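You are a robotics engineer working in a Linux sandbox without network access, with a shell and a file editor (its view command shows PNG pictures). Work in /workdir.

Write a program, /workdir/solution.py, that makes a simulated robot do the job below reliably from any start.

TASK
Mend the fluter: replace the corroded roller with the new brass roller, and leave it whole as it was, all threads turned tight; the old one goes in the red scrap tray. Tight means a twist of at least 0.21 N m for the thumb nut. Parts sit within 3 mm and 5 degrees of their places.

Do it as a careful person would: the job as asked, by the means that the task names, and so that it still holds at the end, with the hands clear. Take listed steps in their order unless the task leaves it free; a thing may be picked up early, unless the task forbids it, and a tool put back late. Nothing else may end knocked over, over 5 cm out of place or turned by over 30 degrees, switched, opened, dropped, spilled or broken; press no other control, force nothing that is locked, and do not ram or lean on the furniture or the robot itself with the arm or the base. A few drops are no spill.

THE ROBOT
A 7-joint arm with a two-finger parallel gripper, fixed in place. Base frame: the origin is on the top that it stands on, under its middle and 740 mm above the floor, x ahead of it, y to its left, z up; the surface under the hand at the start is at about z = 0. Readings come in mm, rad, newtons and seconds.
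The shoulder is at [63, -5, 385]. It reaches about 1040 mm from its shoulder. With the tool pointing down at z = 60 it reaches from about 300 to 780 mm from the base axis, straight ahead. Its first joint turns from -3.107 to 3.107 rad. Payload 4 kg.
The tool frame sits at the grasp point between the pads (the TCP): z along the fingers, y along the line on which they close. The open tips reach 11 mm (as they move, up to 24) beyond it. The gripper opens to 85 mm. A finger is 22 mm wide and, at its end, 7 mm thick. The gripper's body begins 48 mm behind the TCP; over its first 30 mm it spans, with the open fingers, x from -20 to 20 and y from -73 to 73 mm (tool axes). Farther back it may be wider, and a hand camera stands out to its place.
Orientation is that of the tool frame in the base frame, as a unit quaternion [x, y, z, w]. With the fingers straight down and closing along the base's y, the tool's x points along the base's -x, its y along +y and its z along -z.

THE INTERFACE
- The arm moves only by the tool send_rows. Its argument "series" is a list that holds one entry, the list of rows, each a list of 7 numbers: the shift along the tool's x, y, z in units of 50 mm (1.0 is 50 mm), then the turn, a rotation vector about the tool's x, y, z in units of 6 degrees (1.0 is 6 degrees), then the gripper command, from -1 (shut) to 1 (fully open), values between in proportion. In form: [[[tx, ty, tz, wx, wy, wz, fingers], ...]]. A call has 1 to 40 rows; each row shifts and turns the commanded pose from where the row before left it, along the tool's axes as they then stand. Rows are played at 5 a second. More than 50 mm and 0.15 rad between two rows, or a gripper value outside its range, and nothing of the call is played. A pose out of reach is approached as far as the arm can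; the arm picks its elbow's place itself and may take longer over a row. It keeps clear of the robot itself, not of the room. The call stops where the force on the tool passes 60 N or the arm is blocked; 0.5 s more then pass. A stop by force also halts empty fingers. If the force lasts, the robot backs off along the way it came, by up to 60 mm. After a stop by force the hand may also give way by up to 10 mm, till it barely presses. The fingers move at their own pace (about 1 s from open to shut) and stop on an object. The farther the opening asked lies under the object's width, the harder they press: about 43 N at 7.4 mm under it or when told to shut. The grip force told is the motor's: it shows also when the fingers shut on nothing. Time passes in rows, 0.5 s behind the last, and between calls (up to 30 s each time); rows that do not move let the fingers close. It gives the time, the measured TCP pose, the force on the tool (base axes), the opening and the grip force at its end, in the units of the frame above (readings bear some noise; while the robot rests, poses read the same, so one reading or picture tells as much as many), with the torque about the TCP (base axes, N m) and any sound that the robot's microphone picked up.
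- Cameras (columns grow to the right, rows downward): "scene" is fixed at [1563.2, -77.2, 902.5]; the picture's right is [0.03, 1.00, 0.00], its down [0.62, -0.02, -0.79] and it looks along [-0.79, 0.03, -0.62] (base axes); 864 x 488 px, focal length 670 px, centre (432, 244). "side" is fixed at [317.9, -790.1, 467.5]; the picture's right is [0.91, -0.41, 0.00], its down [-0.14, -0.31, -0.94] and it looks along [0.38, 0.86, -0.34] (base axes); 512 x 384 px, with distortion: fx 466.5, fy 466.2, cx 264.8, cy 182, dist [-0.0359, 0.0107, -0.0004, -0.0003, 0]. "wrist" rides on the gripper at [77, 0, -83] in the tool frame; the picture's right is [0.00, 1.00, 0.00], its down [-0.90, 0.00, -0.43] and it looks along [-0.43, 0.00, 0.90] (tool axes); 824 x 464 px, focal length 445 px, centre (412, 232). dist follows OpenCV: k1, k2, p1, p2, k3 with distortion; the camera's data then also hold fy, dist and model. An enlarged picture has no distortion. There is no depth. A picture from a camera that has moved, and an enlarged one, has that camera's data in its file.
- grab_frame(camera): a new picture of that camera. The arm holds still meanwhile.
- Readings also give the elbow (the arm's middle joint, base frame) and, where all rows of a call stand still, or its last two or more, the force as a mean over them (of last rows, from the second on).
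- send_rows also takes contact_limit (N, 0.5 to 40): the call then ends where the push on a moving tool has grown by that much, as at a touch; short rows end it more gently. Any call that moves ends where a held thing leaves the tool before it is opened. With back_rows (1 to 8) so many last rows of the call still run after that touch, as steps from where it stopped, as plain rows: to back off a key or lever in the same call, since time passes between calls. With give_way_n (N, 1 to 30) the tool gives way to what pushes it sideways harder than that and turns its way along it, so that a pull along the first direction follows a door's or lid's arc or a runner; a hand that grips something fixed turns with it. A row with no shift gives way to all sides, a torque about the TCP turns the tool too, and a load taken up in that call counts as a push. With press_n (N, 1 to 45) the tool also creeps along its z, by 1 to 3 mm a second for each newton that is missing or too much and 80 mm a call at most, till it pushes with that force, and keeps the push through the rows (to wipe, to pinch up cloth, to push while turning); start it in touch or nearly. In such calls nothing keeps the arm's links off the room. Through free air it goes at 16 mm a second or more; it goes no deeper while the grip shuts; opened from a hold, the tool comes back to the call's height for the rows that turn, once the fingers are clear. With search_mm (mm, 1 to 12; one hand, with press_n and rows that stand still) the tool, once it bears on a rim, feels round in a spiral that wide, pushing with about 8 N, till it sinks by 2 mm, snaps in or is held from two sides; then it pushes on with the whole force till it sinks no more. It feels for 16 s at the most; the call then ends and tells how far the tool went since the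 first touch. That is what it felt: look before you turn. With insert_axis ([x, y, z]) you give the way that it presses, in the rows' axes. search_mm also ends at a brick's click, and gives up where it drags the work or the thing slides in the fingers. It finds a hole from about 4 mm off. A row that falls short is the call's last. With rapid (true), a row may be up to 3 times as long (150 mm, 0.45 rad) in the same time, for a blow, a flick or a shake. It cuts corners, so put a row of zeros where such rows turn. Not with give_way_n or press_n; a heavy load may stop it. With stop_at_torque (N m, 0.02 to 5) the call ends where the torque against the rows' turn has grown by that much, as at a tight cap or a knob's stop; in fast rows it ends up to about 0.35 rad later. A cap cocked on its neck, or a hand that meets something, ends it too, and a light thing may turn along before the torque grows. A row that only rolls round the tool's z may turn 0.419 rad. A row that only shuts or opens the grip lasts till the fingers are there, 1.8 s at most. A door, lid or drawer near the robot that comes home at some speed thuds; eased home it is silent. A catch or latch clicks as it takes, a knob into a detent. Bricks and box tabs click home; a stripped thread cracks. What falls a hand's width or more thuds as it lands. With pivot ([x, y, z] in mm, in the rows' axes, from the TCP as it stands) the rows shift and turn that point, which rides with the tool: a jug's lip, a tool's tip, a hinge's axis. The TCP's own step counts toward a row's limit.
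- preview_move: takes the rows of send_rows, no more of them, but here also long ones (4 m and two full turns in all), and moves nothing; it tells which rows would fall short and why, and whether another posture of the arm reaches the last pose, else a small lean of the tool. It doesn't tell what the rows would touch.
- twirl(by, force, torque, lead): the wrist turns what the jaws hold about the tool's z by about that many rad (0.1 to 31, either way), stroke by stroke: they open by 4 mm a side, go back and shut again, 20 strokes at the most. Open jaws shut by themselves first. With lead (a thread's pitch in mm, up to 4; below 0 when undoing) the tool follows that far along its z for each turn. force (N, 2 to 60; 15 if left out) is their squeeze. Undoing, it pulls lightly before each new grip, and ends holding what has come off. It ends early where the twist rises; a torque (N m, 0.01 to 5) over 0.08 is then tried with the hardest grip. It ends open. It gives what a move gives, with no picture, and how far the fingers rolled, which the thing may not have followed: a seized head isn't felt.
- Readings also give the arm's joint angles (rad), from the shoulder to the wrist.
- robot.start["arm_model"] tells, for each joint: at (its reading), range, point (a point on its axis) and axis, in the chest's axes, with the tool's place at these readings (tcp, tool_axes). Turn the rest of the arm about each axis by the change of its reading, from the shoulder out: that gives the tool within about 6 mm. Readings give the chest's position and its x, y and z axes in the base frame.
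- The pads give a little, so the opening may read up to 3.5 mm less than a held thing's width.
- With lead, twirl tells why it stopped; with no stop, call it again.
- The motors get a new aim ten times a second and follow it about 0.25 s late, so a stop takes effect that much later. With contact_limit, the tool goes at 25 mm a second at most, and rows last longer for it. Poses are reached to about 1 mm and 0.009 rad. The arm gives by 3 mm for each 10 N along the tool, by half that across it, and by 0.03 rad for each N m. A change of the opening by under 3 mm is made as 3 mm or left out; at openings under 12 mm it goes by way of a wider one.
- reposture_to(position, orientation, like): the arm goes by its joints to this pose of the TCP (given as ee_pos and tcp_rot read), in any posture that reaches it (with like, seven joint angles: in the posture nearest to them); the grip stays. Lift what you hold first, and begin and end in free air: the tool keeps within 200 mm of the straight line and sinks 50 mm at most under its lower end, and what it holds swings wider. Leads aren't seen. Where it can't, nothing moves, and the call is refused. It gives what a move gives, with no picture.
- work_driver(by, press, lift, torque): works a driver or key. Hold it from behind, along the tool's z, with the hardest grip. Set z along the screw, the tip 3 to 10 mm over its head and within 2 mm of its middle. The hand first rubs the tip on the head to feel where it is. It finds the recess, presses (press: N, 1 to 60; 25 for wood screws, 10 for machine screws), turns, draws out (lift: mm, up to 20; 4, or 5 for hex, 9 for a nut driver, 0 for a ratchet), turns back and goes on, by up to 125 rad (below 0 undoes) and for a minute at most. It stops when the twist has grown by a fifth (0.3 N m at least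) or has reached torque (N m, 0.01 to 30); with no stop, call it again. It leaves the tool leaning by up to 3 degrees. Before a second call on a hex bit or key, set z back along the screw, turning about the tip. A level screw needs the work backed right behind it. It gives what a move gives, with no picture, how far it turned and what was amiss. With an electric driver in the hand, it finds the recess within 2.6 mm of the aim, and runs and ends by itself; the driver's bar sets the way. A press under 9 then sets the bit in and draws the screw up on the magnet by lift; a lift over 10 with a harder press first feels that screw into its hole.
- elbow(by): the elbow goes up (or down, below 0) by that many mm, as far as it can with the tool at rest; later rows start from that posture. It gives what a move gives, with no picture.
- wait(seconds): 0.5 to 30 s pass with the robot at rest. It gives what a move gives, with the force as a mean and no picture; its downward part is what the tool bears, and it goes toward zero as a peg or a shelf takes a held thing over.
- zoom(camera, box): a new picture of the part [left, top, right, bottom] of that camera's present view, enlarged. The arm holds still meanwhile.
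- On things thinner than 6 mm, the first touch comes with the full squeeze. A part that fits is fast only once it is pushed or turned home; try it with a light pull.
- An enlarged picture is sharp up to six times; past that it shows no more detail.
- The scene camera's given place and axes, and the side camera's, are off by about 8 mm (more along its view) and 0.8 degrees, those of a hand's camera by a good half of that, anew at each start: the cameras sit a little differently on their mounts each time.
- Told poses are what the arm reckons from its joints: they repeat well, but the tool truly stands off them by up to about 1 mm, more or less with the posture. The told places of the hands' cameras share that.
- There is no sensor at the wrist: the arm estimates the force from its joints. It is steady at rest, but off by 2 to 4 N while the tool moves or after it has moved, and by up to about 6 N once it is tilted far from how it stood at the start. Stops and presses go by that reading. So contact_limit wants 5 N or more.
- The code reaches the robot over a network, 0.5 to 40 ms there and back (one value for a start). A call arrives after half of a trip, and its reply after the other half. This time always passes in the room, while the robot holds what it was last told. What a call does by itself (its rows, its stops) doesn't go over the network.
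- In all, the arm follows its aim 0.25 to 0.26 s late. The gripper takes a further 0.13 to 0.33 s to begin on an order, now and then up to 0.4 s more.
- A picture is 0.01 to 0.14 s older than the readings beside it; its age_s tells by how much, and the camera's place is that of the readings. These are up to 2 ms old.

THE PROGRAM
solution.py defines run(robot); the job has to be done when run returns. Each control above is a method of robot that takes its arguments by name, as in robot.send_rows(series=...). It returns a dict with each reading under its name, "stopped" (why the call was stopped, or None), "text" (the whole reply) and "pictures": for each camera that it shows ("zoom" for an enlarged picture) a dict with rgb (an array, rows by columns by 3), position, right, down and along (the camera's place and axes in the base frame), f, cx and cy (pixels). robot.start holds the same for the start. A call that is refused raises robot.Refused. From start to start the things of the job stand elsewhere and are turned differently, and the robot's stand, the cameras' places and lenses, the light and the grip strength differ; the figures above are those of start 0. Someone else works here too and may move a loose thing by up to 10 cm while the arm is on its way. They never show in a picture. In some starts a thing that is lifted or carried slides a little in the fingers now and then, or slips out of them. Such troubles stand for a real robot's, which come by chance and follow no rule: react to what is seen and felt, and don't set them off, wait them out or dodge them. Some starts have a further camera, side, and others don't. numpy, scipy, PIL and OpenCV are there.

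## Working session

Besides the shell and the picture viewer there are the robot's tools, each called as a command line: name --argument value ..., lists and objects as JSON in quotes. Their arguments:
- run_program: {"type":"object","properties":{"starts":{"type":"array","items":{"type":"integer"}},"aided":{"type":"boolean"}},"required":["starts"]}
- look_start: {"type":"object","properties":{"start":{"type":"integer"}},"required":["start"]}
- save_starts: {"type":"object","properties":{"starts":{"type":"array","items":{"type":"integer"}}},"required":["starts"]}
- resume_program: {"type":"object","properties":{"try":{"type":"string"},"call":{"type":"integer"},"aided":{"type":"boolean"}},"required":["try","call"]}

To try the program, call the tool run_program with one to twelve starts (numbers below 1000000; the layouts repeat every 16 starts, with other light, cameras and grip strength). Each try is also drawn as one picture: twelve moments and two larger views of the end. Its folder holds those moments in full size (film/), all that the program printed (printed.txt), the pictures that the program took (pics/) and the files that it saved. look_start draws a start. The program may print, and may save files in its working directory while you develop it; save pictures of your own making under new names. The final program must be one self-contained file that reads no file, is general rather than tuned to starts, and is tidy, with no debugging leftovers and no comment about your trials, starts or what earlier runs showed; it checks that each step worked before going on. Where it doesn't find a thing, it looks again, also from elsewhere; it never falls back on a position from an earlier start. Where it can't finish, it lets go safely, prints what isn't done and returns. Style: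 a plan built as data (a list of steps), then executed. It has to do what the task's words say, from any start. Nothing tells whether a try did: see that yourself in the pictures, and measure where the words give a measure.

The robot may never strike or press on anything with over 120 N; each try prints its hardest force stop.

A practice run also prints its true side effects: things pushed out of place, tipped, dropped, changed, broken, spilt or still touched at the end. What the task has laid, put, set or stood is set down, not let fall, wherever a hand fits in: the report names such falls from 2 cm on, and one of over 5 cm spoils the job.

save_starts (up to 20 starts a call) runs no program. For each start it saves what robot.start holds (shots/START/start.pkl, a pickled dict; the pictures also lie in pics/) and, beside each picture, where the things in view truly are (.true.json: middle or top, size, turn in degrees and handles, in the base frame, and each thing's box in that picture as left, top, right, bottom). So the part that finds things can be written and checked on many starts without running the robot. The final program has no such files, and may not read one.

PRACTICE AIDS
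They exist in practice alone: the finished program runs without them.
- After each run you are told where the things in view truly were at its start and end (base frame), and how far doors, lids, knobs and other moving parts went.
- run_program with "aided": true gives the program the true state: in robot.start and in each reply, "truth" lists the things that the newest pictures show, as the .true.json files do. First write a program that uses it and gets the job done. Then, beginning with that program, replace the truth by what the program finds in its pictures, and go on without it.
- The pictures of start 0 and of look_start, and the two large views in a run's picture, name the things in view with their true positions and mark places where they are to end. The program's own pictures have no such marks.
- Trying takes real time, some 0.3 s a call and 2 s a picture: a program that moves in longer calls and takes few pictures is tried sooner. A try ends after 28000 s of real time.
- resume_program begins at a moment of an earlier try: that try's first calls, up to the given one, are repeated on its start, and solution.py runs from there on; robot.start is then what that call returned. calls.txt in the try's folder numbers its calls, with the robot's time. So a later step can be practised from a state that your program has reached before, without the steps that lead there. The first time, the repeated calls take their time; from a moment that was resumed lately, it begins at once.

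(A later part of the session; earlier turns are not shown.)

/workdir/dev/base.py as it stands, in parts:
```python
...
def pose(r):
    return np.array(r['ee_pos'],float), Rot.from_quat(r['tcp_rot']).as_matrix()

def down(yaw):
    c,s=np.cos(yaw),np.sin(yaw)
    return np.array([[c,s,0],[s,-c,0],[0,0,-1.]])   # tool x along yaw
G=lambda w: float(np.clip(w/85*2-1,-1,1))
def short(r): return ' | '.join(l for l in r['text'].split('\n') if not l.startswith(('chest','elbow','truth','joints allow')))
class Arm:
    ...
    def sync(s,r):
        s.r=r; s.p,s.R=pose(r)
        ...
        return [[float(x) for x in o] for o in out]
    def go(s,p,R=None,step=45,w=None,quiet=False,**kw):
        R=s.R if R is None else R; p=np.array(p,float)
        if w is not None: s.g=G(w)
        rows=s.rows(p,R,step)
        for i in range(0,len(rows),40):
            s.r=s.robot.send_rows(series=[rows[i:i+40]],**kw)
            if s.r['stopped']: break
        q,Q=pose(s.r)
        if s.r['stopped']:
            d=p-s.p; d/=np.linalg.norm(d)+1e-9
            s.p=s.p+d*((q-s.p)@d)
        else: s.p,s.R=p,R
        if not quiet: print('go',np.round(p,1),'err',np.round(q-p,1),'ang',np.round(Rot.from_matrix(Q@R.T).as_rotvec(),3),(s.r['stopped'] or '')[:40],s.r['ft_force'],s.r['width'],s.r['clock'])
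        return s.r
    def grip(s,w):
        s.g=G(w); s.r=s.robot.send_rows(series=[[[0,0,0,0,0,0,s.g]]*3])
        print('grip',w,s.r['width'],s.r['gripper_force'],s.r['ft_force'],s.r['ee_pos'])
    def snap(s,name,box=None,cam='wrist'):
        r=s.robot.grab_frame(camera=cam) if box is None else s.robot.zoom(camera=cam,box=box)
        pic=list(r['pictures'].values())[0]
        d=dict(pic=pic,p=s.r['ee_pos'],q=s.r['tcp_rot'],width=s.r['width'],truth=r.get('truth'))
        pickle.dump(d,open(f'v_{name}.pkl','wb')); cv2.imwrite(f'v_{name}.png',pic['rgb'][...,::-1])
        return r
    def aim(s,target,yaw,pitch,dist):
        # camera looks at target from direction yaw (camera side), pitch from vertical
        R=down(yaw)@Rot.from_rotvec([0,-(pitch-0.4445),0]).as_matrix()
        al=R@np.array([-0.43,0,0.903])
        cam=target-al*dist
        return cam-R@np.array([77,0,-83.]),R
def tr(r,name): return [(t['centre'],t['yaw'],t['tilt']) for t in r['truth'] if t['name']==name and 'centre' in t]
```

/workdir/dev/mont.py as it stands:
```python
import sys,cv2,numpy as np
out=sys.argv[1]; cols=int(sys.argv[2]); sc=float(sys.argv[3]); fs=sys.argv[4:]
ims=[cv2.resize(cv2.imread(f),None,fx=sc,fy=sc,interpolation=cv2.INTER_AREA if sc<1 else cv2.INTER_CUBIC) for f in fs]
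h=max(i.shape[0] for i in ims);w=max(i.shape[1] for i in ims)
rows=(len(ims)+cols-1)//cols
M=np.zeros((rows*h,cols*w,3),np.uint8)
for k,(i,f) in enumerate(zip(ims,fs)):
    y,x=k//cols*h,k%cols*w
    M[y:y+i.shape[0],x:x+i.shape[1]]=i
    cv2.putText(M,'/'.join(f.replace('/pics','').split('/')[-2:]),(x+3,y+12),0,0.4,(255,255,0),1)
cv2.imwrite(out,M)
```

```bash
cd /workdir; cat > dev/geo.py <<'E'
import numpy as np, json, cv2, pickle
def loadpic(f):
    if f.endswith('.pkl'):
        return pickle.load(open(f,'rb'))['pic']
    d=json.load(open(f.replace('.png','.json'))); d={k:(np.array(v) if isinstance(v,list) else v) for k,v in d.items()}
    d['rgb']=cv2.imread(f)[...,::-1].copy(); return d
def back(c,x,y,z):
    d=c['along']+c['right']*(x-c['cx'])/c['f']+c['down']*(y-c['cy'])/c['f']
    return c['position']+d*(z-c['position'][2])/d[2]
def b4(p): return np.round([p[1]-320,470-p[0],p[2]],1)
E
python3 - <<'E'
import sys; sys.path.insert(0,'dev')
from geo import *
c=loadpic('runs/002_start4/pics/019_wrist.png')
for z in (9,25,40):
  print(z,[b4(back(c,x-824,y-928,z)) for x,y in [(1190,1037),(1310,1034),(1310,1051),(1196,1133),(1303,1146),(1055,1000),(1095,1190),(1056,1246),(1470,1244)]])
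c=loadpic('runs/002_start4/pics/014_wrist.png')
for z in (9,33,40):
  print(z,[b4(back(c,x,y-928,z)) for x,y in [(440,1005),(433,1325),(65,1012)]])
E
```

```text
9 [array([-197.1,   27.9,    9. ]), array([-195.2,  -44.6,    9. ]), array([-205.5,  -45.4,    9. ]), array([-259.8,   26.7,    9. ]), array([-269.3,  -45.3,    9. ]), array([-175.9,  105.9,    9. ]), array([-303.5,  100. ,    9. ]), array([-352.3,  136.3,    9. ]), array([-350.6, -177.3,    9. ])]
25 [array([-194.1,   26.3,   25. ]), array([-192.4,  -42. ,   25. ]), array([-202. ,  -42.7,   25. ]), array([-253.2,   25.2,   25. ]), array([-262.2,  -42.7,   25. ]), array([-174.2,   99.7,   25. ]), array([-294.4,   94.3,   25. ]), array([-340.3,  128.4,   25. ]), array([-338.7, -166.9,   25. ])]
40 [array([-191.3,   24.9,   40. ]), array([-189.7,  -39.5,   40. ]), array([-198.8,  -40.2,   40. ]), array([-247. ,   23.8,   40. ]), array([-255.5,  -40.2,   40. ]), array([-172.6,   94. ,   40. ]), array([-285.8,   88.8,   40. ]), array([-329.1,  121. ,   40. ]), array([-327.6, -157.2,   40. ])]
9 [array([285. ,  -9.7,   9. ]), array([143.5, -10.4,   9. ]), array([282.6, 114.4,   9. ])]
33 [array([287.6,  -8.2,  33. ]), array([168.2,  -8.9,  33. ]), array([285.6,  96.5,  33. ])]
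40 [array([288.4,  -7.8,  40. ]), array([175.4,  -8.4,  40. ]), array([286.5,  91.3,  40. ])]
```

```bash
cd /workdir; cat dev/base.py > solution.py; cat >> solution.py <<'E'
def run(robot):
    a=Arm(robot,44)
    O=np.array([470,320,0.]);U=np.array([0,1,0.]);V=np.array([-1,0,0.]);Z=np.array([0,0,1.])
    W=lambda u,v,z:O+u*U+v*V+z*Z
    R=down(np.pi/2); D=np.radians
    def view(name,t,yaw,pitch,dist,zoom=None):
        p,Q=a.aim(t,D(yaw),D(pitch),dist)
        if a.p[2]<200: a.go([*a.p[:2],200],quiet=True)
        a.go([*p[:2],max(p[2],200)],Q,quiet=True); a.go(p,Q,step=20,quiet=True)
        a.snap(name)
        if zoom: a.snap(name+'_z',[412-412/zoom,232-232/zoom,412+412/zoom,232+232/zoom])
    def T(n): print(n,tr(robot.grab_frame(camera='wrist'),n))
    a.grip(22)
    a.go(a.p+[0,0,30],step=5)
    a.snap('nut_held');a.snap('nut_held_z',[300,220,540,400])
    a.go(W(-130,-110,170),R)
    a.go(W(-130,-110,45),R)
    a.go(W(-130,-110,25),R,step=1,contact_limit=6)
    a.grip(44)
    a.go(W(-130,-110,200),R,w=85)
    view('nuts',W(-95,-110,16),90,25,220,2)
    view('yoke_on',W(0,0,99),120,25,250,2)
    view('yoke_on2',W(0,0,80),180,50,300,2)
    a.go(W(0,0,200),R,w=70)
    a.go(W(0,0,130),R); a.go(W(0,0,107),R,step=3)
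    a.snap('yoke_pre')
    a.grip(44)
    a.go(W(0,0,150),R,step=2)
    a.snap('yoke_held'); a.snap('yoke_held_sc',[270,170,470,340],'scene'); a.snap('yoke_held_sd',[180,60,420,240],'side')
    T('green yoke')
    a.go(W(-227,-7,150),R)
    a.go(W(-227,-7,60),R)
    a.go(W(-227,-7,25),R,step=1,contact_limit=6)
    a.grip(70)
    T('green yoke')
    a.go(W(-227,-7,200),R,w=85)
    view('yoke_rest',W(-227,-7,35),90,25,220,2)
    view('yoke_rest2',W(-227,-7,30),30,55,260,2)
    view('top_in',W(0,0,72),90,25,250,2)
    view('top_in2',W(0,0,72),180,25,250,2)
    view('top_in3',W(0,0,72),30,50,280,2)
    a.go(W(0,0,200),R,w=44)
    a.go(W(0,0,110),R); a.go(W(0,0,85),R,step=3)
    a.snap('top_pre')
    a.grip(0)
    a.go(W(0,0,160),R,step=3)
    a.snap('top_held'); a.snap('top_held_sc',[270,170,470,340],'scene')
    T('top roller')
    a.go(W(-230,92,160),R)
    a.go(W(-230,92,70),R)
    a.snap('top_over')
    a.go(W(-230,92,40),R,step=1,contact_limit=6)
    a.grip(44)
    T('top roller')
    a.go(W(-230,92,200),R,w=85)
    view('top_rest',W(-230,92,33),90,25,220,2)
    view('top_rest2',W(-230,92,33),0,25,220,2)
    view('old_in',W(0,0,60),90,25,250,2)
    view('old_in2',W(0,0,60),180,25,250,2)
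    a.go(W(0,0,200),R,w=44)
    a.go(W(0,0,110),R); a.go(W(0,0,59),R,step=3)
    a.snap('old_pre')
    a.grip(0)
    a.go(W(0,0,160),R,step=3)
    a.snap('old_held')
    T('corroded roller')
    a.go(W(90,-113,160),R)
    a.go(W(90,-113,60),R)
    a.go(W(90,-113,30),R,step=1,contact_limit=6)
    a.grip(34)
    a.go(W(90,-113,200),R)
    a.grip(85)
    T('corroded roller')
    view('tray',W(90,-113,25),90,25,250,2)
    view('frame',W(0,0,60),90,25,250,2)
    view('frame2',W(0,0,60),180,25,250,2)
    view('frame3',W(0,0,60),90,60,280,2)
    view('frame4',W(0,0,60),30,50,280,2)
    view('frame5',W(55,0,90),90,5,170,3)
    view('frame6',W(-55,0,90),90,5,170,3)
    view('new',W(225,-6,33),90,25,220,2)
    view('new2',W(225,40,33),150,25,260,2)
    view('new3',W(225,40,33),30,45,260,2)
    view('all',W(0,0,9),180,15,520)
    view('all2',W(0,0,9),0,15,520)
E
```

```text
(no output)
```

resume_program --try "runs/005_start4" --call 28 --aided true

```text
start 4: the program ran to its end; ended at 646 s after 163 calls; force stops 2, the hardest at 64 N; side effects: none; picture: runs/007_start4/film.png
truly, at the start (base frame, mm): new brass roller middle [476.0, 545.0, 33.0], turned 90.0 degrees; top roller middle [469.0, 329.0, 72.0], turned 90.0 degrees; green yoke middle [470.0, 320.0, 88.0], turned 90.0 degrees; thumb nut middle [453.0, 265.0, 106.0], turned 90.0 degrees; thumb nut middle [487.0, 375.0, 106.0], turned 90.0 degrees; corroded roller middle [470.0, 320.0, 46.0], turned 90.0 degrees; red scrap tray top [583.0, 410.0, 13.0], turned 89.0 degrees; fluter leaflet middle [197.0, 302.0, 133.0], turned 94.0 degrees; fluter frame middle [470.0, 320.0, 60.0], turned 90.0 degrees; fluter work board middle [485.0, 320.0, 20.0], turned 90.0 degrees; red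 scrap tray middle [583.0, 410.0, 22.0], turned 89.0 degrees
truly, at the end (base frame, mm): new brass roller middle [476.0, 545.0, 33.0], turned 90.0 degrees; top roller middle [469.0, 330.0, 72.0], turned 90.0 degrees; green yoke middle [483.0, 95.0, 23.0], turned 94.0 degrees; thumb nut middle [582.0, 190.0, 16.0], turned 88.0 degrees; thumb nut middle [580.0, 260.0, 16.0], turned 88.0 degrees; corroded roller middle [470.0, 320.0, 46.0], turned 90.0 degrees; red scrap tray top [583.0, 410.0, 13.0], turned 89.0 degrees; fluter frame middle [470.0, 320.0, 60.0], turned 90.0 degrees; red scrap tray middle [583.0, 410.0, 22.0], turned 89.0 degrees; fluter work board middle [485.0, 320.0, 20.0], turned 90.0 degrees
4.0 505.1
go [477.  93.  25.] err [ 2.6  1.2 18.3] ang [-0.001  0.001  0.003] stopped in row 22: the force on the tool [0.1, 1.1, 0.5] 54.0 510.0
grip 70 70.4 0.1 [0.1, 1.3, 2.7] [479.6, 94.2, 43.3]
green yoke [([480.0, 94.0, 23.0], 90.0, 0)]
go [477.  93. 200.] err [2.  1.2 0.5] ang [0.    0.    0.003]  [0.2, 1.3, 0.4] 85.2 513.1
go [470. 320. 200.] err [ 10.5 -41.5  -3.7] ang [0.091 0.02  0.422]  [0.9, 1.9, 0.6] 44.0 535.7
go [470. 320. 110.] err [ 11.2 -34.   16.4] ang [0.081 0.033 0.423]  [-2.4, -5.6, 38.6] 46.0 536.6
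go [470. 320.  85.] err [ 12.4 -33.   38. ] ang [0.063 0.071 0.426] stopped in row 7: the force on the tool  [1.8, 1.8, 0.6] 58.4 538.3
grip 0 0.0 28.1 [-0.2, 2.2, 0.7] [482.3, 286.3, 124.8]
go [470. 320. 160.] err [ 15.1 -35.3   1.1] ang [0.07  0.058 0.428]  [1.2, 0.8, -0.1] 0.0 543.1
top roller [([469.0, 329.0, 72.0], 90.0, 10)]
go [378.  90. 160.] err [117.3 -51.7 -14.3] ang [0.07  0.058 0.428]  [-0.7, 0.9, 1.6] 0.0 545.7
go [378.  90.  70.] err [111.1 -45.8 -11.6] ang [0.071 0.057 0.426]  [-1.2, 0.1, 7.8] 0.0 546.6
go [378.  90.  40.] err [111.2 -45.7  18.4] ang [0.071 0.054 0.428] stopped in row 6: the force on the tool  [-0.8, 0.6, 5.6] 0.0 548.2
grip 44 44.0 0.0 [-0.3, 1.4, 1.2] [489.0, 44.2, 58.0]
top roller [([469.0, 329.0, 72.0], 90.0, 10)]
go [378.  90. 200.] err [120.7 -55.1  -2.6] ang [0.074 0.054 0.426]  [0.4, 1.0, 1.4] 85.2 552.8
go [470. 320. 200.] err [ 18.  -37.   13.5] ang [0.071 0.057 0.423]  [0.2, 1.2, 1.2] 44.0 573.8
go [470. 320. 110.] err [ 11.9 -31.6  13.9] ang [0.074 0.057 0.426]  [0.1, 2.0, 2.6] 44.0 574.7
go [470. 320.  59.] err [ 10.1 -29.9  47.6] ang [0.033 0.101 0.428] stopped in row 17: the force on the tool [5.0, 5.7, -0.8] 55.2 578.5
grip 0 0.0 27.7 [-0.6, -0.9, 6.3] [478.5, 287.6, 107.9]
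go [470. 320. 160.] err [ 13.8 -31.7   0.8] ang [0.04  0.086 0.428]  [1.6, 0.9, 0.1] 0.0 584.6
corroded roller [([470.0, 320.0, 46.0], 90.0, 13)]
go [583. 410. 160.] err [-33.5   7.   -1.8] ang [0.04  0.086 0.428]  [-0.6, 0.7, 0.1] 0.0 586.7
go [583. 410.  60.] err [-43.5   8.6  -1.1] ang [0.04  0.086 0.428]  [-0.1, 0.7, 6.4] 0.0 587.8
go [583. 410.  30.] err [-43.1   8.2  29.1] ang [0.04  0.086 0.428] stopped in row 5: the force on the tool  [-0.3, 0.2, 2.8] 0.0 589.4
grip 34 34.0 0.1 [0.4, 1.3, 1.4] [539.0, 419.0, 57.7]
go [583. 410. 200.] err [-30.8   6.2  -1.5] ang [0.04  0.086 0.428]  [0.5, 1.9, 2.1] 34.0 593.5
grip 85 84.8 0.0 [0.5, 1.9, 2.1] [552.2, 416.3, 198.7]
corroded roller [([470.0, 320.0, 46.0], 90.0, 13)]
```

```bash
cd /workdir; d=$(ls -d runs/* | tail -1); cat $d/printed.txt | cut -c1-170 | head -40; ls $d | tr '\n' ' '
```

```text
grip 22 30.0 29.5 [-0.3, 0.8, 2.3] [452.5, 265.1, 132.3]
go [452.4 265.2 162.2] err [1.1 0.4 0.4] ang [-0.002 -0.001  0.   ]  [0.2, 1.3, -0.4] 30.0 465.2
go [580. 190. 170.] err [ 0.8  0.3 -0.2] ang [-0.003  0.     0.003]  [-0.1, 1.5, 0.8] 30.0 469.7
go [580. 190.  45.] err [ 0.3  0.4 -1. ] ang [-0.    -0.003  0.001]  [0.3, 0.4, 2.7] 30.0 470.8
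go [580. 190.  25.] err [0.9 0.4 9.8] ang [ 0.001 -0.001  0.001] stopped in row 14: the force on the tool [0.2, 0.7, 3.4] 30.0 474.1
grip 44 44.0 0.1 [0.5, 0.9, 3.1] [580.9, 190.4, 34.7]
go [580. 190. 200.] err [ 0.7  0.4 -0.9] ang [0.    0.    0.001]  [0.8, 1.1, 1.3] 84.8 477.7
go [470. 320. 200.] err [ 1.9  0.6 -0.1] ang [0.    0.003 0.   ]  [-1.9, 1.0, 1.2] 70.8 490.4
go [470. 320. 130.] err [ 1.7 -0.1  1. ] ang [0.    0.    0.003]  [-0.1, 0.8, 1.8] 70.8 492.0
go [470. 320. 107.] err [1.9 0.3 0.1] ang [-0.001  0.001  0.003]  [0.4, 1.5, 2.7] 70.8 494.1
grip 44 54.0 36.3 [-2.1, 1.5, 2.7] [470.1, 320.4, 108.0]
go [470. 320. 150.] err [0.5 0.3 1.1] ang [-0.001  0.001  0.006]  [0.5, 1.5, -2.1] 54.0 501.5
green yoke [([472.0, 320.0, 131.0], 90.0, 0)]
go [477.  93. 150.] err [2.  1.1 1.2] ang [0.    0.003 0.003]  [0.2, 1.5, 0.1] 54.0 504.1
go [477.  93.  60.] err [1.4 1.2 0.7] ang [-0.001  0.001  0.003]  [0.3, 1.6, 0.3] 54.0 505.1
go [477.  93.  25.] err [ 2.6  1.2 18.3] ang [-0.001  0.001  0.003] stopped in row 22: the force on the tool [0.1, 1.1, 0.5] 54.0 510.0
grip 70 70.4 0.1 [0.1, 1.3, 2.7] [479.6, 94.2, 43.3]
green yoke [([480.0, 94.0, 23.0], 90.0, 0)]
go [477.  93. 200.] err [2.  1.2 0.5] ang [0.    0.    0.003]  [0.2, 1.3, 0.4] 85.2 513.1
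go [470. 320. 200.] err [ 10.5 -41.5  -3.7] ang [0.091 0.02  0.422]  [0.9, 1.9, 0.6] 44.0 535.7
go [470. 320. 110.] err [ 11.2 -34.   16.4] ang [0.081 0.033 0.423]  [-2.4, -5.6, 38.6] 46.0 536.6
go [470. 320.  85.] err [ 12.4 -33.   38. ] ang [0.063 0.071 0.426] stopped in row 7: the force on the tool  [1.8, 1.8, 0.6] 58.4 538.3
grip 0 0.0 28.1 [-0.2, 2.2, 0.7] [482.3, 286.3, 124.8]
go [470. 320. 160.] err [ 15.1 -35.3   1.1] ang [0.07  0.058 0.428]  [1.2, 0.8, -0.1] 0.0 543.1
top roller [([469.0, 329.0, 72.0], 90.0, 10)]
go [378.  90. 160.] err [117.3 -51.7 -14.3] ang [0.07  0.058 0.428]  [-0.7, 0.9, 1.6] 0.0 545.7
go [378.  90.  70.] err [111.1 -45.8 -11.6] ang [0.071 0.057 0.426]  [-1.2, 0.1, 7.8] 0.0 546.6
go [378.  90.  40.] err [111.2 -45.7  18.4] ang [0.071 0.054 0.428] stopped in row 6: the force on the tool  [-0.8, 0.6, 5.6] 0.0 548.2
grip 44 44.0 0.0 [-0.3, 1.4, 1.2] [489.0, 44.2, 58.0]
top roller [([469.0, 329.0, 72.0], 90.0, 10)]
go [378.  90. 200.] err [120.7 -55.1  -2.6] ang [0.074 0.054 0.426]  [0.4, 1.0, 1.4] 85.2 552.8
go [470. 320. 200.] err [ 18.  -37.   13.5] ang [0.071 0.057 0.423]  [0.2, 1.2, 1.2] 44.0 573.8
go [470. 320. 110.] err [ 11.9 -31.6  13.9] ang [0.074 0.057 0.426]  [0.1, 2.0, 2.6] 44.0 574.7
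go [470. 320.  59.] err [ 10.1 -29.9  47.6] ang [0.033 0.101 0.428] stopped in row 17: the force on the tool [5.0, 5.7, -0.8] 55.2 578.5
grip 0 0.0 27.7 [-0.6, -0.9, 6.3] [478.5, 287.6, 107.9]
go [470. 320. 160.] err [ 13.8 -31.7   0.8] ang [0.04  0.086 0.428]  [1.6, 0.9, 0.1] 0.0 584.6
corroded roller [([470.0, 320.0, 46.0], 90.0, 13)]
go [583. 410. 160.] err [-33.5   7.   -1.8] ang [0.04  0.086 0.428]  [-0.6, 0.7, 0.1] 0.0 586.7
go [583. 410.  60.] err [-43.5   8.6  -1.1] ang [0.04  0.086 0.428]  [-0.1, 0.7, 6.4] 0.0 587.8
go [583. 410.  30.] err [-43.1   8.2  29.1] ang [0.04  0.086 0.428] stopped in row 5: the force on the tool  [-0.3, 0.2, 2.8] 0.0 589.4
calls.txt film film.png pics printed.txt solution.py v_all.pkl v_all.png v_all2.pkl v_all2.png v_frame.pkl v_frame.png v_frame2.pkl v_frame2.png v_frame2_z.pkl v_frame2_z.png v_frame3.pkl v_frame3.png v_frame3_z.pkl v_frame3_z.png v_frame4.pkl v_frame4.png v_frame4_z.pkl v_frame4_z.png v_frame5.pkl v_frame5.png v_frame5_z.pkl v_frame5_z.png v_frame6.pkl v_frame6.png v_frame6_z.pkl v_frame6_z.png v_frame_z.pkl v_frame_z.png v_new.pkl v_new.png v_new2.pkl v_new2.png v_new2_z.pkl v_new2_z.png v_new3.pkl v_new3.png v_new3_z.pkl v_new3_z.png v_new_z.pkl v_new_z.png v_nut_held.pkl v_nut_held.png v_nut_held_z.pkl v_nut_held_z.png v_nuts.pkl v_nuts.png v_nuts_z.pkl v_nuts_z.png v_old_held.pkl v_old_held.png v_old_in.pkl v_old_in.png v_old_in2.pkl v_old_in2.png v_old_in2_z.pkl v_old_in2_z.png v_old_in_z.pkl v_old_in_z.png v_old_pre.pkl v_old_pre.png v_top_held.pkl v_top_held.png v_top_held_sc.pkl v_top_held_sc.png v_top_in.pkl v_top_in.png v_top_in2.pkl v_top_in2.png v_top_in2_z.pkl v_top_in2_z.png v_top_in3.pkl v_top_in3.png v_top_in3_z.pkl v_top_in3_z.png v_top_in_z.pkl v_top_in_z.png v_top_over.pkl v_top_over.png v_top_pre.pkl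 v_top_pre.png v_top_rest.pkl v_top_rest.png v_top_rest2.pkl v_top_rest2.png v_top_rest2_z.pkl v_top_rest2_z.png v_top_rest_z.pkl v_top_rest_z.png v_tray.pkl v_tray.png v_tray_z.pkl v_tray_z.png v_yoke_held.pkl v_yoke_held.png v_yoke_held_sc.pkl v_yoke_held_sc.png v_yoke_held_sd.pkl v_yoke_held_sd.png v_yoke_on.pkl v_yoke_on.png v_yoke_on2.pkl v_yoke_on2.png v_yoke_on2_z.pkl v_yoke_on2_z.png v_yoke_on_z.pkl v_yoke_on_z.png v_yoke_pre.pkl v_yoke_pre.png v_yoke_rest.pkl v_yoke_rest.png v_yoke_rest2.pkl v_yoke_rest2.png v_yoke_rest2_z.pkl v_yoke_rest2_z.png v_yoke_rest_z.pkl v_yoke_rest_z.png 
```

```bash
cd /workdir/runs/007_start4; python3 /workdir/dev/mont.py /tmp/m.png 2 1 v_yoke_on_z.png v_yoke_on2_z.png v_yoke_held_sc.png v_yoke_held_sd.png v_yoke_held.png v_yoke_rest_z.png; python3 /workdir/dev/mont.py /tmp/m2.png 2 1 v_top_in_z.png v_top_in2_z.png v_top_in3_z.png v_frame_z.png v_frame2_z.png v_frame3_z.png
```

```text
(no output)
```

View /tmp/m.png

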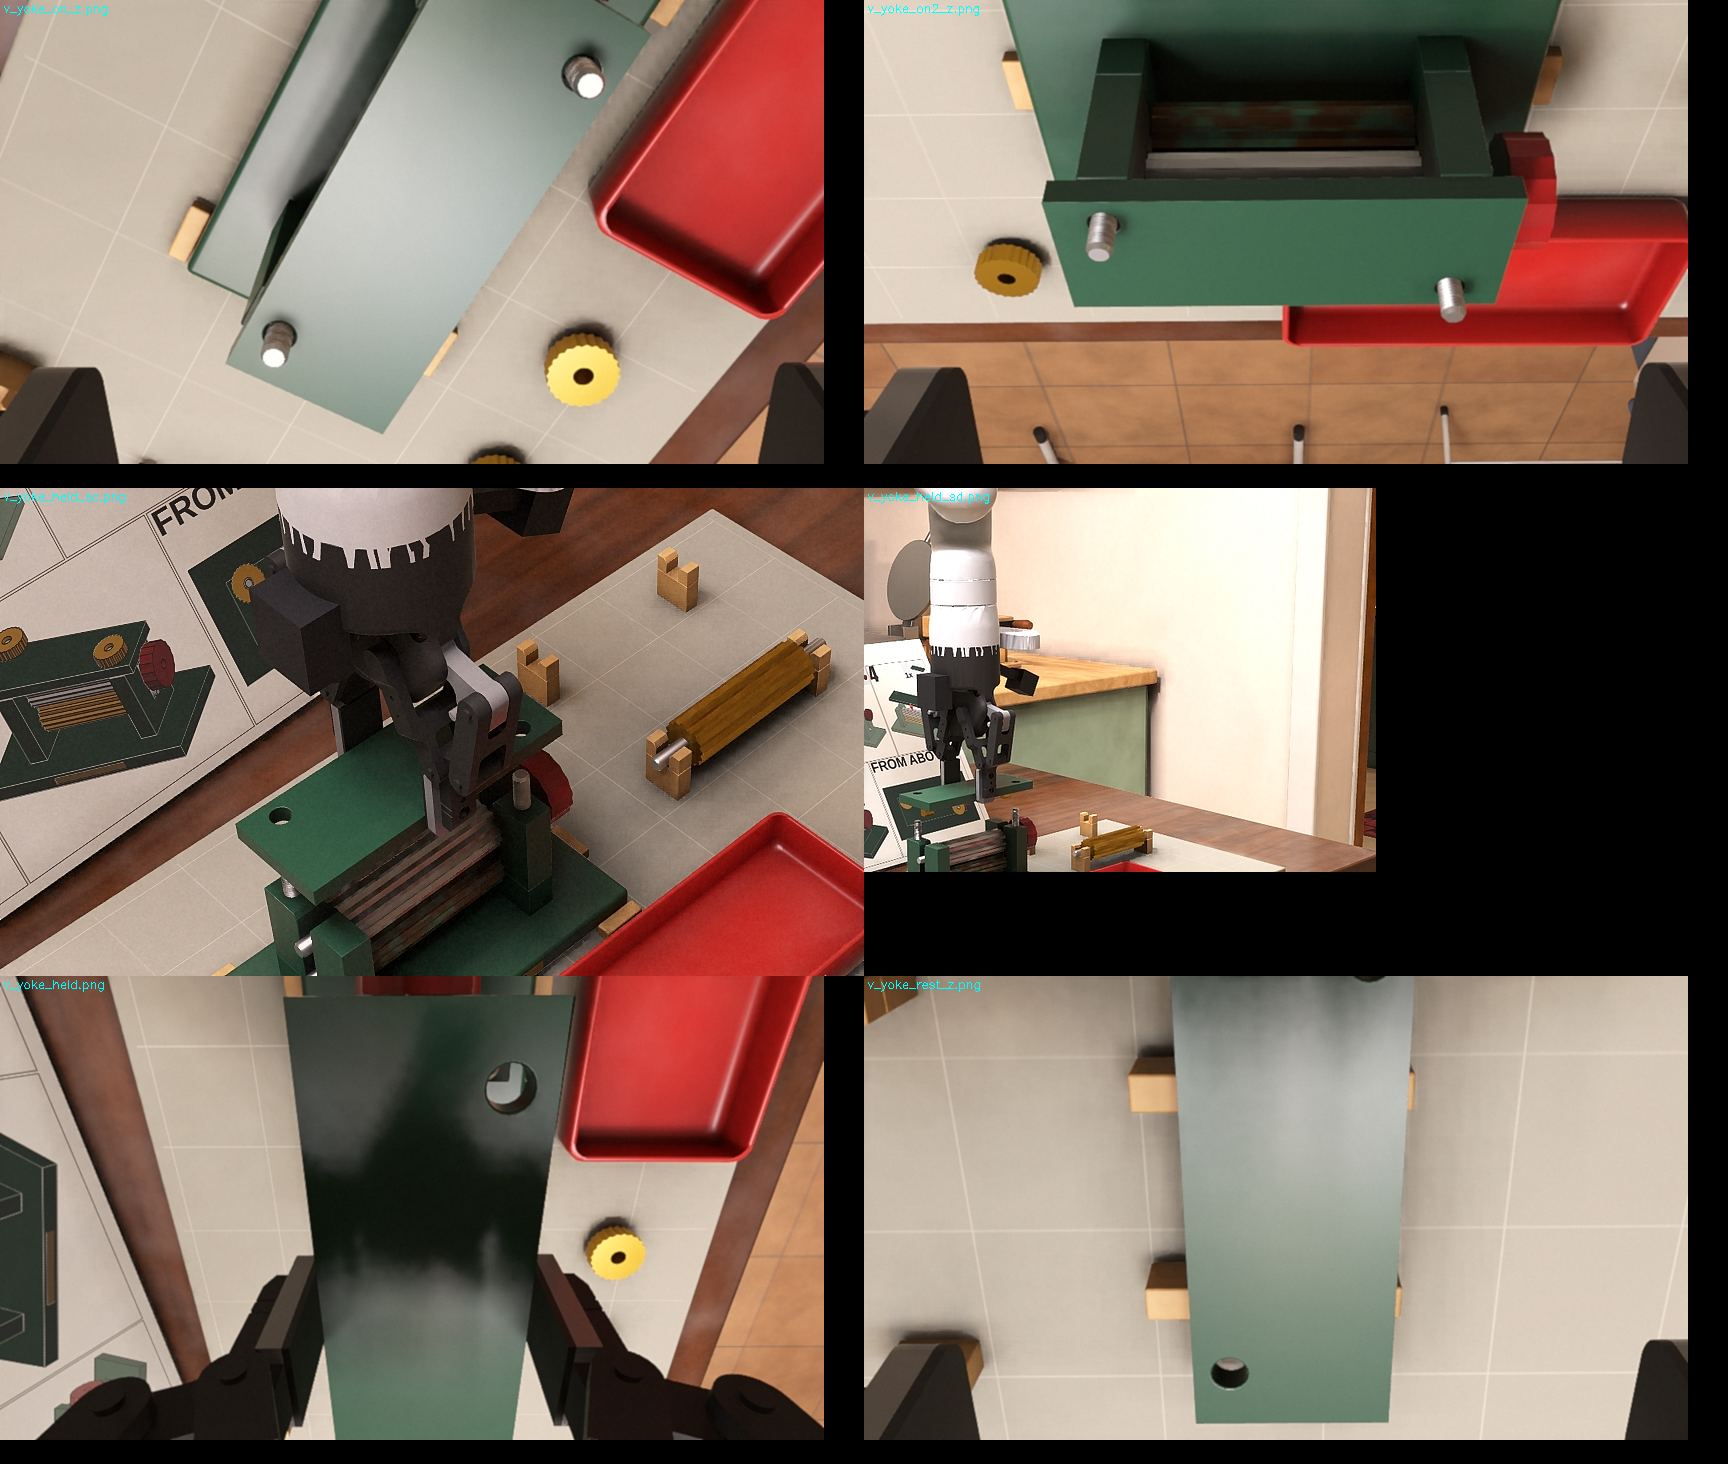

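```bash
cd /workdir; python3 - <<'E'
s=open('dev/base.py').read()
i=s.index("    def go(s"); j=s.index("    def grip(s")
s=s[:i]+'''    def go(s,p,R=None,step=45,w=None,quiet=False,**kw):
        R=s.R if R is None else R; p=np.array(p,float)
        if w is not None: s.g=G(w)
        rows=s.rows(p,R,step)
        for i in range(0,len(rows),40):
            s.r=s.robot.send_rows(series=[rows[i:i+40]],**kw)
            if s.r['stopped']: break
        q,Q=pose(s.r)
        ang=Rot.from_matrix(Q@R.T).as_rotvec()
        if s.r['stopped'] and 'force on the tool changed' in s.r['stopped']:
            d=p-s.p; d/=np.linalg.norm(d)+1e-9
            s.p=s.p+d*((q-s.p)@d)
        elif np.linalg.norm(q-p)>4 or np.linalg.norm(ang)>0.03:
            print('LOST',short(s.r)); s.sync(s.r); return None
        else:
            k=0.3 if step>5 else 0.5
            s.p,s.R=p+k*(q-p),Rot.from_rotvec(0.2*ang).as_matrix()@R
        if not quiet: print('go',np.round(p,1),'err',np.round(q-p,1),'ang',np.round(ang,3),(s.r['stopped'] or '')[:20],s.r['ft_force'],s.r['width'],s.r['clock'])
        return s.r
'''+s[j:]
open('dev/base.py','w').write(s)
t=open('solution.py').read(); t=t[t.index('def run('):]
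t=t.replace("""        a.go([*p[:2],max(p[2],200)],Q,quiet=True); a.go(p,Q,step=20,quiet=True)
""","""        if a.go([*p[:2],max(p[2],200)],Q,quiet=True) is None or a.go(p,Q,step=20,quiet=True) is None:
            print('skip',name); a.go([470,320,260],R); return
""")
import re
t=t.replace("    view('nuts'","    #view('nuts'").replace("    view('yoke_on","    #view('yoke_on").replace("W(-227,-7,","W(-225,-5,").replace("view('yoke_rest2',W(-225,-5,30),30,55,260,2)","view('yoke_rest2',W(-225,-5,20),170,60,260,2)")
t=t.replace("view('top_in3',W(0,0,72),30,50,280,2)","view('top_in3',W(0,0,72),130,50,280,2)").replace("view('frame4',W(0,0,60),30,50,280,2)","view('frame4',W(0,0,60),130,50,280,2)").replace("view('new3',W(225,40,33),30,45,260,2)","view('new3',W(225,40,33),200,45,260,2)").replace("view('top_rest2',W(-230,92,33),0,25,220,2)","view('top_rest2',W(-230,92,33),130,30,260,2)").replace("    view('all2',W(0,0,9),0,15,520)\n","")
t=t.replace("view('frame3',W(0,0,60),90,60,280,2)","view('frame3',W(0,0,60),90,45,250,2)")
open('solution.py','w').write(s+t)
E
```

```text
(no output)
```

resume_program --try "runs/005_start4" --call 28 --aided true

```text
start 4: the program ran to its end; ended at 624 s after 147 calls; force stops 0; side effects: none; picture: runs/008_start4/film.png
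truly, at the start (base frame, mm): new brass roller middle [476.0, 545.0, 33.0], turned 90.0 degrees; top roller middle [469.0, 329.0, 72.0], turned 90.0 degrees; green yoke middle [470.0, 320.0, 88.0], turned 90.0 degrees; thumb nut middle [453.0, 265.0, 106.0], turned 90.0 degrees; thumb nut middle [487.0, 375.0, 106.0], turned 90.0 degrees; corroded roller middle [470.0, 320.0, 46.0], turned 90.0 degrees; red scrap tray top [583.0, 410.0, 13.0], turned 89.0 degrees; fluter leaflet middle [197.0, 302.0, 133.0], turned 94.0 degrees; fluter frame middle [470.0, 320.0, 60.0], turned 90.0 degrees; fluter work board middle [485.0, 320.0, 20.0], turned 90.0 degrees; red scrap tray middle [583.0, 410.0, 22.0], turned 89.0 degrees
truly, at the end (base frame, mm): new brass roller middle [476.0, 545.0, 33.0], turned 90.0 degrees; top roller middle [375.0, 100.0, 33.0], turned 90.0 degrees; green yoke middle [477.0, 95.0, 23.0], turned 90.0 degrees; thumb nut middle [581.0, 189.0, 16.0], turned 88.0 degrees; thumb nut middle [580.0, 260.0, 16.0], turned 88.0 degrees; corroded roller middle [584.0, 410.0, 26.0], turned 90.0 degrees; red scrap tray top [583.0, 410.0, 13.0], turned 89.0 degrees; fluter leaflet middle [197.0, 302.0, 133.0], turned 94.0 degrees; fluter frame middle [470.0, 320.0, 60.0], turned 90.0 degrees; fluter work board middle [485.0, 320.0, 20.0], turned 90.0 degrees
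| tcp_rot: [0.173, 0.948, -0.022, 0.264] | ft_force: [0.0, 2.4, 1.4] | ft_torque: [-0.38, 0.07, 0.02] | width: 85.2 | gripper_force: 0.0 | joint angles: [0.457, 0.429, -0.386, 2.531, 1.702, 0.623, 0.356] | out of reach, approached as far as the arm can: row 10 (row 10: joint 4 at its end (1 is at the shoulder); short by 4.0 mm and 0.052 rad)
skip yoke_rest2
go [470. 320. 260.] err [-0.9  0.3 -0.9] ang [-0.006  0.003  0.003]  [1.1, 1.2, 1.2] 85.2 508.8
go [470. 320. 200.] err [0.1 0.3 0.8] ang [ 0.001 -0.004 -0.003]  [0.4, 1.7, 2.1] 44.0 518.5
go [470. 320. 110.] err [-0.2  0.4 -0.2] ang [-0.003  0.     0.   ]  [0.3, 1.0, 1.2] 44.0 519.7
go [470. 320.  85.] err [-0.3  0.  -0.1] ang [-0.003  0.     0.   ]  [-0.1, 1.6, 2.4] 44.0 522.0
grip 0 25.2 38.1 [0.5, 0.4, 1.9] [469.8, 320.1, 85.1]
go [470. 320. 160.] err [0.3 0.1 0.8] ang [-0.003  0.     0.   ]  [1.0, 1.0, -2.8] 25.2 529.4
top roller [([471.0, 330.0, 148.0], 90.0, 12)]
go [378.  90. 160.] err [-0.8  0.1  0. ] ang [-0.003  0.     0.   ]  [0.5, 2.0, -1.6] 25.2 531.4
go [378.  90.  70.] err [-1.3  1.1 -1.1] ang [-0.003  0.     0.   ]  [0.3, 1.5, -0.7] 25.2 532.5
go [378.  90.  40.] err [-1.7  1.1 13. ] ang [-0.004  0.001  0.003] stopped in row 20: t [-2.1, 0.6, 2.4] 25.2 537.0
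grip 44 44.8 0.0 [-0.8, 0.1, 1.9] [377.7, 90.8, 52.8]
top roller [([375.0, 100.0, 33.0], 90.0, 13)]
go [378.  90. 200.] err [-0.9  0.6 -0.2] ang [ 0.001 -0.001  0.001]  [0.2, 2.3, 1.0] 84.8 540.2
go [470. 320. 200.] err [-0.4 -0.2  0.3] ang [-0.001  0.001 -0.003]  [0.4, 1.1, 1.7] 44.8 556.3
go [470. 320. 110.] err [-0.1 -0.2  0.2] ang [-0.001  0.001  0.   ]  [0.9, 1.5, 2.0] 44.8 557.4
go [470. 320.  59.] err [-0.3  0.2  1. ] ang [-0.001  0.001  0.001]  [1.5, 1.9, 2.8] 44.8 561.5
grip 0 25.2 38.0 [-0.1, 2.0, 1.5] [470.0, 319.6, 60.1]
go [470. 320. 160.] err [ 0.4 -0.3  2.3] ang [-0.001  0.001  0.   ]  [0.3, 1.3, -1.9] 25.2 570.7
corroded roller [([471.0, 320.0, 149.0], 90.0, 13)]
go [583. 410. 160.] err [-0.6  0.   0.2] ang [-0.001  0.001  0.001]  [-1.2, 1.5, -0.9] 25.2 572.2
go [583. 410.  60.] err [-0.3 -0.3  0.7] ang [ 0.001 -0.001  0.   ]  [0.1, 1.5, -2.1] 25.2 573.5
go [583. 410.  30.] err [-0.3  0.2  9.4] ang [-0.    -0.003  0.   ] stopped in row 25: t [0.5, 1.6, 0.5] 25.2 579.0
grip 34 34.8 0.0 [0.8, 1.5, 2.0] [582.7, 410.2, 39.5]
go [583. 410. 200.] err [-0.8 -0.4 -0.1] ang [0.    0.    0.001]  [1.1, 1.3, 0.6] 34.8 581.9
grip 85 85.2 0.1 [0.4, 0.7, 1.6] [582.3, 409.8, 200.0]
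corroded roller [([584.0, 410.0, 26.0], 90.0, 11)]
```

```bash
cd /workdir; d=$(ls -d runs/* | tail -1); cat $d/printed.txt | cut -c1-400 | sed -n 8,32p
```

```text
go [470. 320. 200.] err [ 0.9 -1.  -0.3] ang [ 0.004 -0.001 -0.003]  [0.1, 0.1, 1.4] 70.8 478.8
go [470. 320. 130.] err [ 0.  -0.1 -0.4] ang [0.    0.    0.003]  [0.3, 0.1, 1.4] 70.8 480.4
go [470. 320. 107.] err [ 0.5 -0.4 -0.2] ang [0.    0.003 0.003]  [0.1, 1.3, 2.8] 70.8 482.5
grip 44 54.0 35.5 [0.4, 1.2, 3.0] [470.3, 319.5, 107.0]
go [470. 320. 150.] err [ 0.1 -0.3  0.9] ang [0.    0.003 0.004]  [0.2, 2.1, -1.1] 54.0 489.1
green yoke [([471.0, 320.0, 132.0], 90.0, 0)]
go [475.  95. 150.] err [-0.6 -0.3  0.5] ang [ 0.001  0.007 -0.003]  [-0.2, 1.7, -1.4] 54.0 490.7
go [475.  95.  60.] err [ 1.1 -0.1  0.8] ang [-0.003 -0.003 -0.003]  [-0.4, 1.4, -0.3] 54.0 491.8
go [475.  95.  25.] err [ 0.6 -0.4 17.2] ang [-0.004 -0.001 -0.003] stopped in row 22: t [1.5, 1.0, -0.1] 54.0 496.7
grip 70 70.4 0.1 [1.3, 1.2, 2.1] [475.6, 94.6, 42.3]
green yoke [([477.0, 95.0, 23.0], 90.0, 0)]
go [475.  95. 200.] err [ 0.6  0.1 -0.2] ang [-0.003 -0.003 -0.003]  [0.4, 1.1, 0.9] 85.2 499.9
LOST clock: 506.1 | ee_pos: [376.2, 114.6, 199.8] | tcp_rot: [0.173, 0.948, -0.022, 0.264] | ft_force: [0.0, 2.4, 1.4] | ft_torque: [-0.38, 0.07, 0.02] | width: 85.2 | gripper_force: 0.0 | joint angles: [0.457, 0.429, -0.386, 2.531, 1.702, 0.623, 0.356] | out of reach, approached as far as the arm can: row 10 (row 10: joint 4 at its end (1 is at the shoulder); short by 4.0 mm and 0.052 rad)
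skip yoke_rest2
go [470. 320. 260.] err [-0.9  0.3 -0.9] ang [-0.006  0.003  0.003]  [1.1, 1.2, 1.2] 85.2 508.8
go [470. 320. 200.] err [0.1 0.3 0.8] ang [ 0.001 -0.004 -0.003]  [0.4, 1.7, 2.1] 44.0 518.5
go [470. 320. 110.] err [-0.2  0.4 -0.2] ang [-0.003  0.     0.   ]  [0.3, 1.0, 1.2] 44.0 519.7
go [470. 320.  85.] err [-0.3  0.  -0.1] ang [-0.003  0.     0.   ]  [-0.1, 1.6, 2.4] 44.0 522.0
grip 0 25.2 38.1 [0.5, 0.4, 1.9] [469.8, 320.1, 85.1]
go [470. 320. 160.] err [0.3 0.1 0.8] ang [-0.003  0.     0.   ]  [1.0, 1.0, -2.8] 25.2 529.4
top roller [([471.0, 330.0, 148.0], 90.0, 12)]
go [378.  90. 160.] err [-0.8  0.1  0. ] ang [-0.003  0.     0.   ]  [0.5, 2.0, -1.6] 25.2 531.4
go [378.  90.  70.] err [-1.3  1.1 -1.1] ang [-0.003  0.     0.   ]  [0.3, 1.5, -0.7] 25.2 532.5
go [378.  90.  40.] err [-1.7  1.1 13. ] ang [-0.004  0.001  0.003] stopped in row 20: t [-2.1, 0.6, 2.4] 25.2 537.0
grip 44 44.8 0.0 [-0.8, 0.1, 1.9] [377.7, 90.8, 52.8]
```

```bash
cd /workdir/runs/008_start4; python3 /workdir/dev/mont.py /tmp/m.png 2 1 v_top_in_z.png v_top_in2_z.png v_top_in3_z.png v_old_in2_z.png v_frame_z.png v_frame2_z.png v_frame3_z.png v_frame4_z.png; python3 /workdir/dev/mont.py /tmp/m2.png 2 1 v_frame5_z.png v_top_held.png v_old_held.png v_top_rest2_z.png v_tray_z.png v_new2_z.png v_new3_z.png v_all.png
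```

```text
(no output)
```

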